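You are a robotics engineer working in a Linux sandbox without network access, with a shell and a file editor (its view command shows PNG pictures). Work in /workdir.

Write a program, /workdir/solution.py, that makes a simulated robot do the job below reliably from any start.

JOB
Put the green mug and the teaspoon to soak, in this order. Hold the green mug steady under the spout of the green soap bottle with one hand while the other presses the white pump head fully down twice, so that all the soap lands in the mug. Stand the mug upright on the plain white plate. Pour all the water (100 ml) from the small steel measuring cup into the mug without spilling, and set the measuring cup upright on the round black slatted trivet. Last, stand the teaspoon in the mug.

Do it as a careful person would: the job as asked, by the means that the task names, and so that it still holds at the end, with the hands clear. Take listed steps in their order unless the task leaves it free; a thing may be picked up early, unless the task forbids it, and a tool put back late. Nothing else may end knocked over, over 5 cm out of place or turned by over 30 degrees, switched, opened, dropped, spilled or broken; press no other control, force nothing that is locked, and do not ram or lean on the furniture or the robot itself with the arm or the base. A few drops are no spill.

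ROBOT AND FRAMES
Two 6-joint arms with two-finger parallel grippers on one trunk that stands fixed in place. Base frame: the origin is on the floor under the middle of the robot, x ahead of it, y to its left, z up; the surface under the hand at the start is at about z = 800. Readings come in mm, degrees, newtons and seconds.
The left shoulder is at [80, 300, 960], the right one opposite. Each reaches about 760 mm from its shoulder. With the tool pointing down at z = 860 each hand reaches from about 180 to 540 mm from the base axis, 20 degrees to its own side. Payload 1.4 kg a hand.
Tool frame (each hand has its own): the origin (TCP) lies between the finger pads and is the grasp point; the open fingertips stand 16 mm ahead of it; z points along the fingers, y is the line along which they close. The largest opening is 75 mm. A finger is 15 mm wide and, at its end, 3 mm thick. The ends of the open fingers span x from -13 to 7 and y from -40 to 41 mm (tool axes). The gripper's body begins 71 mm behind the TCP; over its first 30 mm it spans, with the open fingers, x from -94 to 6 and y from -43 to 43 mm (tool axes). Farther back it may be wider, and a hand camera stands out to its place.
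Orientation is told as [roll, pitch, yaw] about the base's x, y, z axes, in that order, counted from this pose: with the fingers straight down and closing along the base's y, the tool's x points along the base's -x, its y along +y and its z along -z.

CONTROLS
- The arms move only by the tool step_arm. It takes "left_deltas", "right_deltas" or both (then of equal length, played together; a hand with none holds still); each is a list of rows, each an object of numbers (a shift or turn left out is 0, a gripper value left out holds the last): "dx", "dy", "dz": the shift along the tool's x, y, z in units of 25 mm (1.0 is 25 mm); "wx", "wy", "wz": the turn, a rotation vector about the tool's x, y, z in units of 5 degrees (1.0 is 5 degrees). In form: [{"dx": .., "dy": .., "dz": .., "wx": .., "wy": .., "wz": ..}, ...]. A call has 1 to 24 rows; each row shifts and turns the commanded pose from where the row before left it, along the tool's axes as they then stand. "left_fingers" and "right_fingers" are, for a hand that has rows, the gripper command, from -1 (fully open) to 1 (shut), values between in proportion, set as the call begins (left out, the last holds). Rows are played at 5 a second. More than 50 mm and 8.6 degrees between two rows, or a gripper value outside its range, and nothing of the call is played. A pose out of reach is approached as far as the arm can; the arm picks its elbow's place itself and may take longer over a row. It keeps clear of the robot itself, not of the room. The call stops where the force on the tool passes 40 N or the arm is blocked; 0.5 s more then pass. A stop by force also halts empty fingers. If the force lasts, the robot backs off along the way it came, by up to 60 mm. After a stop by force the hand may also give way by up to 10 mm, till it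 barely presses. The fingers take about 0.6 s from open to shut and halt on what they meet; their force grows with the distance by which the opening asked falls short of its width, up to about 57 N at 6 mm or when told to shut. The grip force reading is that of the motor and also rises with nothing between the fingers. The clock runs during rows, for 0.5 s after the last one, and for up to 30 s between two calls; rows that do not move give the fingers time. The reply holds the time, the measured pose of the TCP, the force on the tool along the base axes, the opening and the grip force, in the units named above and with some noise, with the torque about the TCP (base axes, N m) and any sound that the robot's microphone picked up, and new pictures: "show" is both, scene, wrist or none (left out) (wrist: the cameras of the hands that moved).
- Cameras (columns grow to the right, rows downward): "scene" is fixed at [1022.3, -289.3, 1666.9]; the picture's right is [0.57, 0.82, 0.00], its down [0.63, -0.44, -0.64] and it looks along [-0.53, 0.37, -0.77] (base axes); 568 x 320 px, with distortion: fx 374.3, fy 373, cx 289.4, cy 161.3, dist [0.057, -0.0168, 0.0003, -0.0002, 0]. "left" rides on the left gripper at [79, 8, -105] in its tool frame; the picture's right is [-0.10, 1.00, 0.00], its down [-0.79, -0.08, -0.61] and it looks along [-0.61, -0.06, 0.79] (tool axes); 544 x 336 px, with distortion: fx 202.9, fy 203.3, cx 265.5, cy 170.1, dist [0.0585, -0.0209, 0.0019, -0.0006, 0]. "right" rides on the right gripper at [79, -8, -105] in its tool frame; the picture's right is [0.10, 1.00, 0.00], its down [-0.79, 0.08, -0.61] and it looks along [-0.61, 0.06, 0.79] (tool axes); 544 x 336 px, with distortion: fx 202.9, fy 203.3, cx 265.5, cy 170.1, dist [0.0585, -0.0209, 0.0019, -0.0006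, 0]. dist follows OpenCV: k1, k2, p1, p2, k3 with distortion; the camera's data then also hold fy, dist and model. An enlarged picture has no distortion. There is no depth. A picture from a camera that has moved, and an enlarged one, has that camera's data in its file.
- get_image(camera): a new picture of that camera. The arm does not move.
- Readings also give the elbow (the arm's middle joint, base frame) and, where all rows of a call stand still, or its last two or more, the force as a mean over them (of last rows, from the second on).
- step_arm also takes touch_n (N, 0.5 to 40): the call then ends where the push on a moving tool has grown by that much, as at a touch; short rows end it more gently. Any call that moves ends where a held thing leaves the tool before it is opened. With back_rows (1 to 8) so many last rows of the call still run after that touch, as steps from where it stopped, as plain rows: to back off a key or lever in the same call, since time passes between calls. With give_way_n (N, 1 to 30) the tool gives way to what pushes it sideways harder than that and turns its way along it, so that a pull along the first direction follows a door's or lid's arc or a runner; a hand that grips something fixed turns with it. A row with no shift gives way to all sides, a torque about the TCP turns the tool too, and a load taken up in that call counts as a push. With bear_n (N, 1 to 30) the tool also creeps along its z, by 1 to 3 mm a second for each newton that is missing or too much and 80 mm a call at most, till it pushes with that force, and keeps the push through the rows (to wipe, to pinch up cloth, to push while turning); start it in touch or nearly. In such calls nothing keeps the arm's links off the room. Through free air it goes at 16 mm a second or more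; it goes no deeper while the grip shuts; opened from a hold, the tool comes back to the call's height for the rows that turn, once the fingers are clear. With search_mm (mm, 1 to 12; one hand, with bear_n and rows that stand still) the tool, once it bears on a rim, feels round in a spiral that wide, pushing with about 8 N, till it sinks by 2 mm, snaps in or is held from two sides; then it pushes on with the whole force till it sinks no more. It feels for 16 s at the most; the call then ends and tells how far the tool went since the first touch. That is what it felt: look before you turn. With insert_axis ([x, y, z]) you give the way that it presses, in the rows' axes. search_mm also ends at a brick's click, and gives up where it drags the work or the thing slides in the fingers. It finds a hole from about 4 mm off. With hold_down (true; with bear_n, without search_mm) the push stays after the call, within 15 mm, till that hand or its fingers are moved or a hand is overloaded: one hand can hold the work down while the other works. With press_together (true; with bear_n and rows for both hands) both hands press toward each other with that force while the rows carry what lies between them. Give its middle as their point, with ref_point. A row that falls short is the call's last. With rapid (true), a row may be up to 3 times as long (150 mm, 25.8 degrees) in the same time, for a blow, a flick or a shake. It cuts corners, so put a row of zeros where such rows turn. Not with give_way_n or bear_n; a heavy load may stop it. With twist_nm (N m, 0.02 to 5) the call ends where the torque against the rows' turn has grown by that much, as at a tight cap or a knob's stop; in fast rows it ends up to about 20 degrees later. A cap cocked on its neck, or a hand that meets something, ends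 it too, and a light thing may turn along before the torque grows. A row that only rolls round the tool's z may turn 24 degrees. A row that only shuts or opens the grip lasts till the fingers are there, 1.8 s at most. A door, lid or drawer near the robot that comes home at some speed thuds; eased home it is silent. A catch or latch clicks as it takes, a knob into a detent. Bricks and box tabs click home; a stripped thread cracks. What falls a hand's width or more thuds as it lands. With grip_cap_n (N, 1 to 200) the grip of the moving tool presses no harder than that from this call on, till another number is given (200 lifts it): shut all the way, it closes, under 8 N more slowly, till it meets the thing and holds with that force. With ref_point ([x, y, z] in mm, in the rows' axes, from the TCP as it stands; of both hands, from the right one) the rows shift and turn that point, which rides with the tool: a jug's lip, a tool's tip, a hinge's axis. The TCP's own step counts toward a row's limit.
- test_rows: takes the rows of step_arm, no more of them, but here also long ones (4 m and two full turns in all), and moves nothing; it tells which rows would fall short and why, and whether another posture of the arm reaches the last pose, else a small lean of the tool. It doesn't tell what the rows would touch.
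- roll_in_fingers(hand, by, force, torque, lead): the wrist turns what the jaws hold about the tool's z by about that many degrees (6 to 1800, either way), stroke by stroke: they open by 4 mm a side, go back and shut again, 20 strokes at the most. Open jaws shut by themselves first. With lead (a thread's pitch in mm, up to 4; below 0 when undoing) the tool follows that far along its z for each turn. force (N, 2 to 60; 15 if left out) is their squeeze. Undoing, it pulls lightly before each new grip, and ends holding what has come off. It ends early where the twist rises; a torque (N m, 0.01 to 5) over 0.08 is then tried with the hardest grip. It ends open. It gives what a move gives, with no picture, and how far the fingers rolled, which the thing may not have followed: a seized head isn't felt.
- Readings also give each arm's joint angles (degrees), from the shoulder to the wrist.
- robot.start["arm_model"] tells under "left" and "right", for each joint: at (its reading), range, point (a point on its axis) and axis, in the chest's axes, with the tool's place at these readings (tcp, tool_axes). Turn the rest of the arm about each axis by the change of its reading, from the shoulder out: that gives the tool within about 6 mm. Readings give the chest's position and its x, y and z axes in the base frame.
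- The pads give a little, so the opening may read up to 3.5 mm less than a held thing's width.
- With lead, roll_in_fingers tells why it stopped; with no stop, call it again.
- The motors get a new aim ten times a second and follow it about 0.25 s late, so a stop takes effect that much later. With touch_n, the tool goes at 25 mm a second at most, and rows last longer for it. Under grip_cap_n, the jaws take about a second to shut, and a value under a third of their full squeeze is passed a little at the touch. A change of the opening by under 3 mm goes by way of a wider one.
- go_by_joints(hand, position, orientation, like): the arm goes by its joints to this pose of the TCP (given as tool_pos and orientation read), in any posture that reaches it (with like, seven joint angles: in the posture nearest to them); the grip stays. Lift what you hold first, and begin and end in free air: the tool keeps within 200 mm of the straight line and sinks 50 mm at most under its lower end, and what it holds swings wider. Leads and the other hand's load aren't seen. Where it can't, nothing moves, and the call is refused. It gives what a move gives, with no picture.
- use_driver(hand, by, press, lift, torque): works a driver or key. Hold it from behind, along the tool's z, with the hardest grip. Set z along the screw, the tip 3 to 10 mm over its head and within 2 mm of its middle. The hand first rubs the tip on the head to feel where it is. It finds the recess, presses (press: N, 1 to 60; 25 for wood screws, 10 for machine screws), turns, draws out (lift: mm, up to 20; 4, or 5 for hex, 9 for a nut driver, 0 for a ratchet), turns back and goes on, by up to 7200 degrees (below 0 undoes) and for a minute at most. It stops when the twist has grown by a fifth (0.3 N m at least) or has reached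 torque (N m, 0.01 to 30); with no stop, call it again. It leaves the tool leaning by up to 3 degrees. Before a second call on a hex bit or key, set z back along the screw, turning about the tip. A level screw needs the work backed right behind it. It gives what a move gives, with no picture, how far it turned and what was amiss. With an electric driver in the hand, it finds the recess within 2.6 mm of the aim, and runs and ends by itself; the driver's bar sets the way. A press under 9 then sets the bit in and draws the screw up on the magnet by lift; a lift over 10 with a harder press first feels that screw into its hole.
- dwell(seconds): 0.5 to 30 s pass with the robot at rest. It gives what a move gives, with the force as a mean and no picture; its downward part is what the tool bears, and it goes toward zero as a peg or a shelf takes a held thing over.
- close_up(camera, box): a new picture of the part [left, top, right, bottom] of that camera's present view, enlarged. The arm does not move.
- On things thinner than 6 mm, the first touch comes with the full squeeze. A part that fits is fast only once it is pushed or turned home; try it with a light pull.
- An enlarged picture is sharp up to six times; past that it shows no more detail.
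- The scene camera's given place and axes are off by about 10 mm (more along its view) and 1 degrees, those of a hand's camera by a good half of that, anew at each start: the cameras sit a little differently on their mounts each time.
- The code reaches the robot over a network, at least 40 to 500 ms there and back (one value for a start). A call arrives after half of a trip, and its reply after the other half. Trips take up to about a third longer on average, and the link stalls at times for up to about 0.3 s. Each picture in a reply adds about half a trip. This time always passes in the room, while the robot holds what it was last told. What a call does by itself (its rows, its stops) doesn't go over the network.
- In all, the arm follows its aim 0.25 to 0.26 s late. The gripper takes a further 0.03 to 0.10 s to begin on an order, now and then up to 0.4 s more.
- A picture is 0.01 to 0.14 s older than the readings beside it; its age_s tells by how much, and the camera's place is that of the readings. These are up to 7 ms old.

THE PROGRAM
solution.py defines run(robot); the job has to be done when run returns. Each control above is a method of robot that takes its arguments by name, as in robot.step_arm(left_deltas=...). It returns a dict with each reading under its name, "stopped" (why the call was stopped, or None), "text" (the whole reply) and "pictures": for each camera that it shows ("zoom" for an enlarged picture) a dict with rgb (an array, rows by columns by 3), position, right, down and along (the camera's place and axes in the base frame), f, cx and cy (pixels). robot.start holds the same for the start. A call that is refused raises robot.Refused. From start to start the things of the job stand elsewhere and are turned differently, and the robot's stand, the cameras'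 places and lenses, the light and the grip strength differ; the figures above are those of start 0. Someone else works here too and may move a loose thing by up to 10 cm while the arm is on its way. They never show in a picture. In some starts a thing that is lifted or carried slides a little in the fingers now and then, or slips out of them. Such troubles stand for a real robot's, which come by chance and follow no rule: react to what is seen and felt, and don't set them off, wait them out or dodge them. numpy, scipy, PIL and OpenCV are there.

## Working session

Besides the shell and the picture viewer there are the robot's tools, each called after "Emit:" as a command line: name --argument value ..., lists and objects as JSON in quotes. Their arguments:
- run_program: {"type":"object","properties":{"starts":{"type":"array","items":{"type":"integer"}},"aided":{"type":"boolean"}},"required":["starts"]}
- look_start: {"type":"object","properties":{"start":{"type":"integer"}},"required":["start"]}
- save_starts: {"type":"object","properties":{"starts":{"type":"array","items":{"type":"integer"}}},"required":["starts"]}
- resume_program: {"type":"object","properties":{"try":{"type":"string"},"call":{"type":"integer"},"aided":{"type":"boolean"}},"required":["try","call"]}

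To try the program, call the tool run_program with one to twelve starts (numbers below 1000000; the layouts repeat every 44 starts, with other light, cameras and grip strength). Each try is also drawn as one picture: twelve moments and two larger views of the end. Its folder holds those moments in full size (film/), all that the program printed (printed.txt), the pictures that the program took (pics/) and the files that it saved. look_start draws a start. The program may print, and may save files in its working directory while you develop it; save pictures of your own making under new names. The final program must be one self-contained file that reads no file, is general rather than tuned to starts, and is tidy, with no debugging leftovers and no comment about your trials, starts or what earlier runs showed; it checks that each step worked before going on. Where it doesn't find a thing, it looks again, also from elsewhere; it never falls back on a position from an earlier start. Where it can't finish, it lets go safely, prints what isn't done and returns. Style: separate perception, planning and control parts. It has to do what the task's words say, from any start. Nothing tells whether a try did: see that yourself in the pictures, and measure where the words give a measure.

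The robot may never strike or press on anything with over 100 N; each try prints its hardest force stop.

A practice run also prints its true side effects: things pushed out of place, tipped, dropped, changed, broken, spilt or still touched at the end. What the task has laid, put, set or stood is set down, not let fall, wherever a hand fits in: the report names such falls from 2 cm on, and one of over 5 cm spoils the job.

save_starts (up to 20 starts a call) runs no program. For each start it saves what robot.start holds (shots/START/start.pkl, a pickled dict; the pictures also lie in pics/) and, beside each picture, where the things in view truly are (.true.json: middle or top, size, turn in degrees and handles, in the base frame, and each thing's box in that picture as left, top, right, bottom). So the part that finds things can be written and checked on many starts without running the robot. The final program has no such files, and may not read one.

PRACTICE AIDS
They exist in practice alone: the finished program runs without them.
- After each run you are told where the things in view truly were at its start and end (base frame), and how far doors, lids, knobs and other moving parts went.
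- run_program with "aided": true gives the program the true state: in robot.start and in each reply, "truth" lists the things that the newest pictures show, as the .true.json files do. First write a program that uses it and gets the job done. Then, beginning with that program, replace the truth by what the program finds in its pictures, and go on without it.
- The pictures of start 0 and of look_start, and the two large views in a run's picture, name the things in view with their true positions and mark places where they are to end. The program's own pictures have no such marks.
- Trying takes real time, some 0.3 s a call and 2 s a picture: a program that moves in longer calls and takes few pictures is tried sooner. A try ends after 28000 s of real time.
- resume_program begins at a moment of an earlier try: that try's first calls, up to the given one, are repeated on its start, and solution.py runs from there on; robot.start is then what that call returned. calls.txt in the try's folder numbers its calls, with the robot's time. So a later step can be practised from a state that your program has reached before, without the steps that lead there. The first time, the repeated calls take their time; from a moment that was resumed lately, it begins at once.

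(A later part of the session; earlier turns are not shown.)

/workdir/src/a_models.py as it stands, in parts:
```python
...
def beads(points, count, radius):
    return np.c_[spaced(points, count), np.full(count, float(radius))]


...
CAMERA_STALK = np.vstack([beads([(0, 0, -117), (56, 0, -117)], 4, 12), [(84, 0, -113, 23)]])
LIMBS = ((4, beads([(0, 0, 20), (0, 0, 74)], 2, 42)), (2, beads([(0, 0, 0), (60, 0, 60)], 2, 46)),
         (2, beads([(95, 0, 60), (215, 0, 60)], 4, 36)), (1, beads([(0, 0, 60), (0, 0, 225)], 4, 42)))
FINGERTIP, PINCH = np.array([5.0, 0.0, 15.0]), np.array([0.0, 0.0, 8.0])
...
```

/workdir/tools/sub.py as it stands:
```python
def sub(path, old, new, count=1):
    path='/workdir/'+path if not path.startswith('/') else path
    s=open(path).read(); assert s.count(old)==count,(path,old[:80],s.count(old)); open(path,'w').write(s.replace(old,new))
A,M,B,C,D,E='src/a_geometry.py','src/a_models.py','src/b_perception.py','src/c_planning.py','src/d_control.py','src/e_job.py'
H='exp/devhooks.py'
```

View /workdir/view/a.png

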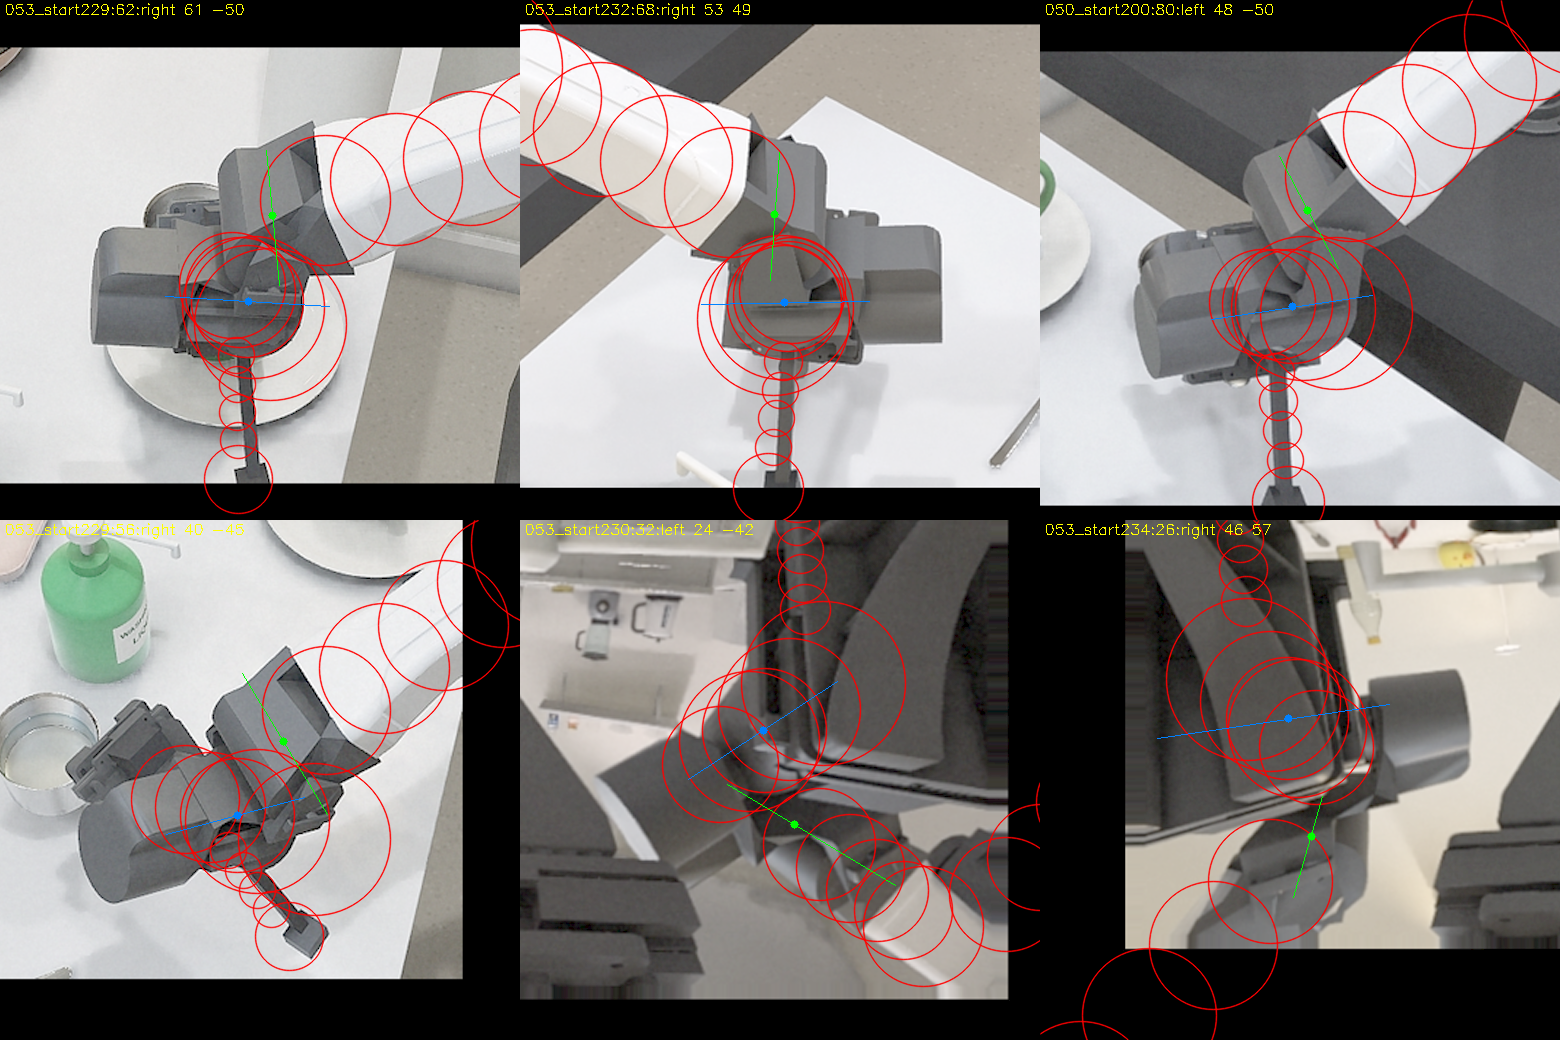

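```bash
cd /workdir && PYTHONPATH=tools:$PYTHONPATH python3 - <<'E'
from sub import *
sub(M,'''LIMBS = ((4, beads([(0, 0, 20), (0, 0, 74)], 2, 42)), (2, beads([(0, 0, 0), (60, 0, 60)], 2, 46)),
         (2, beads([(95, 0, 60), (215, 0, 60)], 4, 36)), (1, beads([(0, 0, 60), (0, 0, 225)], 4, 42)))''',
'''WRIST = np.array([(60, 0, -70, 39), (10, 0, -66, 38), (20, 0, -30, 30), (0, 12, 0, 35), (0, -12, 0, 35)], float)
LIMBS = ((3, WRIST), (2, beads([(0, 0, 0), (60, 0, 60)], 2, 46)),
         (2, beads([(95, 0, 60), (215, 0, 60)], 4, 36)), (1, beads([(0, 0, 60), (0, 0, 225)], 4, 42)))''')
E
cd exp && export PYTHONPATH=../src:$PYTHONPATH && python3 wristdraw.py 053_start229:62:right 053_start226:102:left 052_start221:44:right 053_start229:56:right 053_start231:70:right 053_start229:11:right
```

```text
(no output)
```

View /workdir/view/a.png

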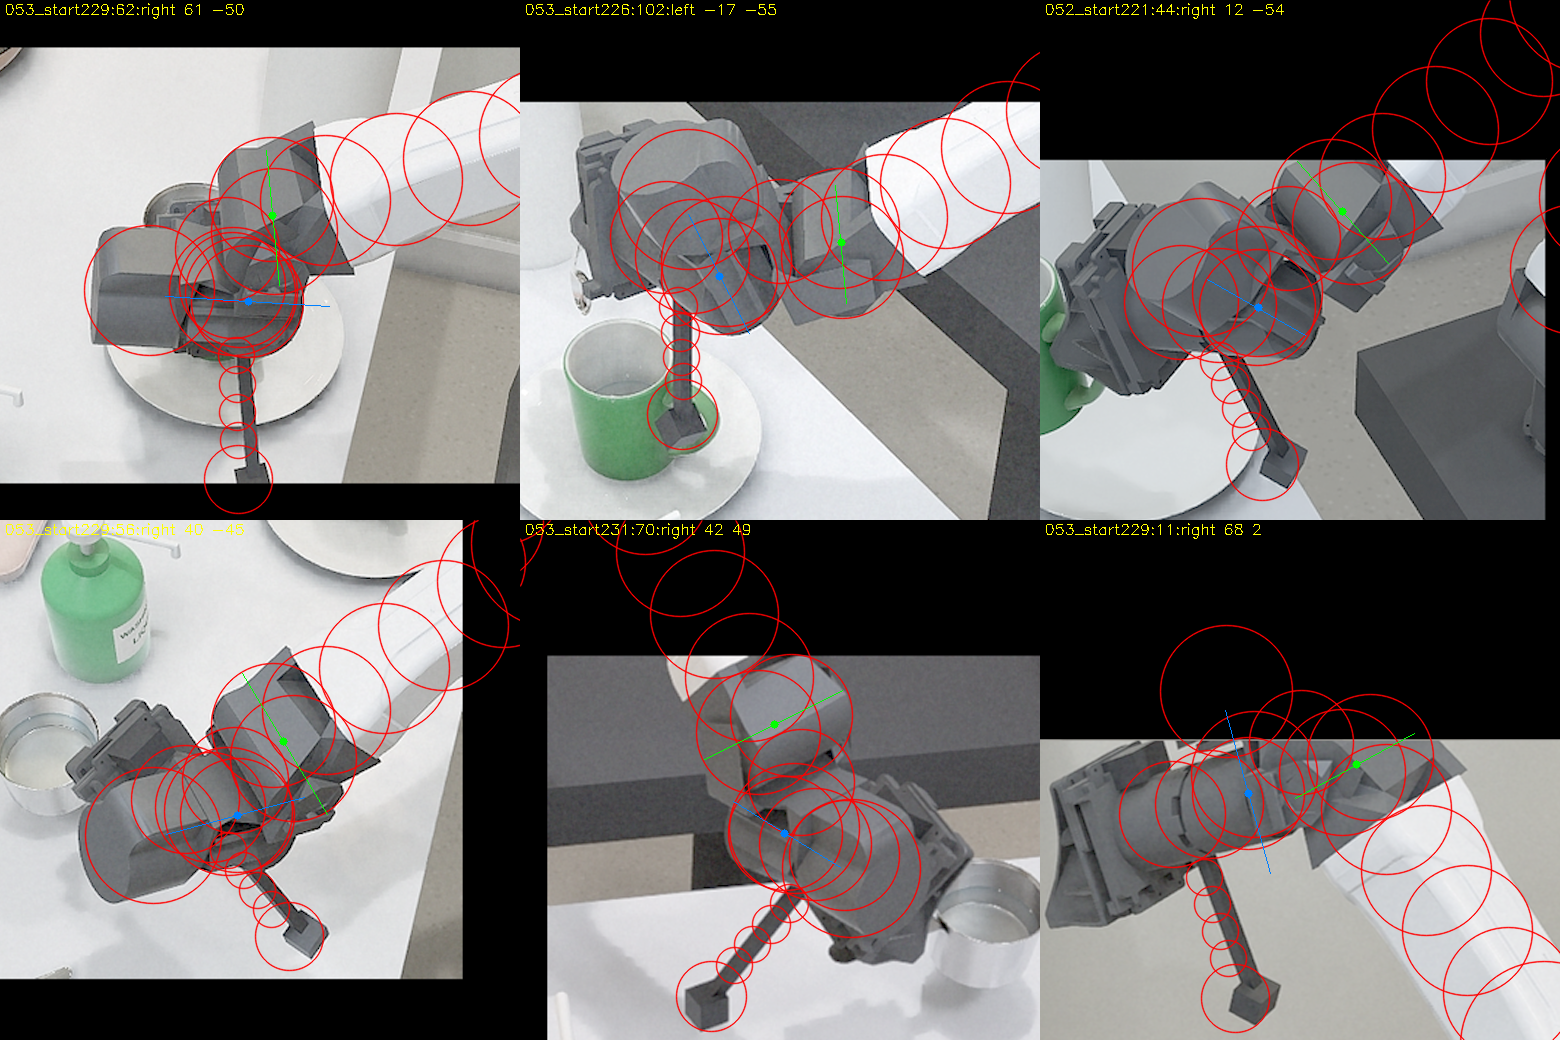

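```bash
cd /workdir/exp && cat swingtest.py swingstat.py; cat plantest.py
```

```text
from held import *
def true_tip(t):
    c=np.array(t['centre']);h=np.array(t['handles'][0]);a=(h-c)/length(h-c);return c-70*a,a
def tip_err(B,tr):
    e=carry(B.pose('spoon'),SPOON_TIP)-true_tip(tr['teaspoon'])[0];return length((e-err(B,'mug',tr))[:2])
def job(run):
    out=[]
    for seg in segments(run,'spoon'):
        pairs=[(a,b) for a,b in zip(seg,seg[1:]) if a['camera']!='scene' and b['camera']=='scene' and 'teaspoon' in b['truth'] and abs(true_tip(b['truth']['teaspoon'])[1][2])>0.75 and 'mug' in a['belief']['anchor']]
        for a,b in pairs[-2:]:
            va,vb=mkview(a),mkview(b);tr=b['truth']
            B=mkbelief(a);S=Sight(None,B);S.table=Table();S.track_all(va,a['names'],a['steady']);S.track_all(vb,b['names'],b['steady'])
            e0=tip_err(B,tr);side=B.holder['spoon'];loc=B.local('spoon');sp=B.spread.copy();st=B.state.copy();an=B.anchor['spoon']
            P=np.arange(-48,49,12.);res=[]
            for p in P:
                B.spread=sp.copy();B.state=st.copy()
                B.hold('spoon',side,shift([0,0,13])@turn('y',p)@shift([0,0,-13])@loc,[3,1.5,3,2,4,3])
                f=[S._match_thing(v,'spoon')[0] for v in(va,vb)]
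                for v in(va,vb): S.see(v,'spoon')
                res.append([tip_err(B,tr)]+[x for m in f for x in(m.fit,m.share,m.surprise)])
            out.append((run,a['n'],e0,np.array(res)))
    return out
if __name__=='__main__':
    from multiprocessing import Pool
    runs=[r.split('/')[-2] for r in sorted(glob.glob('/workdir/runs/*/track001.pkl'))]
    pickle.dump(sum(Pool(2).map(job,runs,1),[]),open('/tmp/swing.pkl','wb'))
import pickle,numpy as np
R=pickle.load(open('/tmp/swing.pkl','rb'));P=np.arange(-48,49,12.)
e0=np.array([r[2] for r in R]);print(len(R),'as is',np.percentile(e0,[50,75,90,95,100]).round(1))
for pen in(0,0.001,0.002,0.004):
    e=[]
    for r in R:
        x=r[3];m=x[:,2]*(x[:,1]-.15)-.006*x[:,3]+x[:,5]*(x[:,4]-.15)-.006*x[:,6]-pen*abs(P);e.append(x[m.argmax(),0])
    e=np.array(e);print(pen,np.percentile(e,[50,75,90,95,100]).round(1),[(R[i][0],R[i][1],int(e0[i]),int(e[i])) for i in np.flatnonzero((e>16)|(e0>16))])
print('scene share at 0',np.percentile([r[3][4,5] for r in R],[5,10,25,50]).round(2))
from ptest import *
from c_planning import *
import pickle
def world(n,off=0):
    st=pickle.load(open(f'/workdir/shots/{n}/start.pkl','rb'));B=Belief(st);T=TP(truth(n));tb=Table()
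    for k in T: B.place(k,T[k],np.ones(6))
    loc=carry(inverse(T['bottle']@turn('z',180)),np.c_[tb.GRID.reshape(-1,2),np.full(tb.inside.size,800)]).reshape(tb.inside.shape+(3,))
    hull=(loc[...,0]>-330)&(loc[...,1]<400);cl=(loc[...,0]>85)&(loc[...,1]<-30)|(loc[...,1]<-640)&hull
    tb.inside=hull&tb.IN_REACH;tb._clutter=tb._distance(cl);tb._room=tb._distance(cl|~hull)
    for s in SIDES: B.state[B.block[s,'offset']][3]=off;B.state[B.block[s,'base']][0]=off*4
    return B,tb,T
PARK={s:backward(pointing([230,430*SIGN[s],1130],35*SIGN[s],45),s) for s in SIDES}
def sim(n,off=0,routes=True):
    B,tb,T=world(n,off);P=Planner(B,tb);out=[];t0=time.time()
    for s in SIDES:
        w=way_up(P.space(s),B.joints[s],20,1090);out.append('X' if w is None else str(len(w)));B.joints[s]=PARK[s].copy()
    def go(s,tool,op,name=None,hold=None):
        sp=P.space(s);q=sp.joints(tool)
        r=Router(sp,op,name,hold).route(B.joints[s],q) if routes else [0]
        if r is not None: B.joints[s]=q
        return r
    steps={'mug':[lambda:SoapStation(P),lambda:seat_station(B,'mug','plate')],'cup':[lambda:PourStation(B),lambda:seat_station(B,'cup','trivet')],'spoon':[lambda:spoon_station(B)]}
    for name,mk in steps.items():
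        out.append('| '+name);mk=list(mk);it=0
        while mk and it<12:
            it+=1;sts=[f() for f in mk]
            if name not in B.holder:
                o=P.picks(name,sts)
                if not o: out.append('NOPICK!!');break
                s,g,tool=o[0];r=go(s,raised(tool,HOVER),g.opening);w=untwist(inverse(B.pose(name))@tool@inverse(g.meant));out.append('%s%d%s(%.1f)/%s'%(s[0].upper(),GRASPS[name].index(g),'<%d,%d>'%(abs(w[3]),abs(w[5])) if name=='spoon' else '',P.totals[0],len(r) if r else '!!'))
                B.joints[s]=P.space(s).joints(raised(tool,HOVER));B.define(name,lambda x:np.tile(inverse(g.hold),(len(x),1,1)),np.ones(6),s);continue
            st,c=P.next_station(name,sts,s,g)
            if not np.isfinite(c.min()): out.append('NOWAY!!');B.forget(name);break
            c=c+np.nan_to_num(travel(P.space(s).joints(st.paths[:,0]@st.holds(g)[0]),B.joints[s]))/2500
            i=c.argmin();r=go(s,st.paths[i,0]@st.holds(g)[0],g.widths[1],name,g.hold);out.append('%s(%.1f)/%s'%('do' if st is sts[0] else 'lay',c.min(),len(r) if r else '!!'))
            B.joints[s]=P.space(s).joints(st.paths[i,0]@g.hold)
            if st is sts[0]: mk.pop(0)
            if st.lets_go:
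                B.place(name,st.paths[i,-1],np.ones(6))
                if name!='spoon' and not go(s,P.space(s).tool(PARK[s]),20): out.append('park!!')
                B.joints[s]=PARK[s].copy()
    print(n,*out,'%.0fs'%(time.time()-t0),flush=True)
if __name__=='__main__':
    for n in map(int,sys.argv[2:]): sim(n,float(sys.argv[1]))
```

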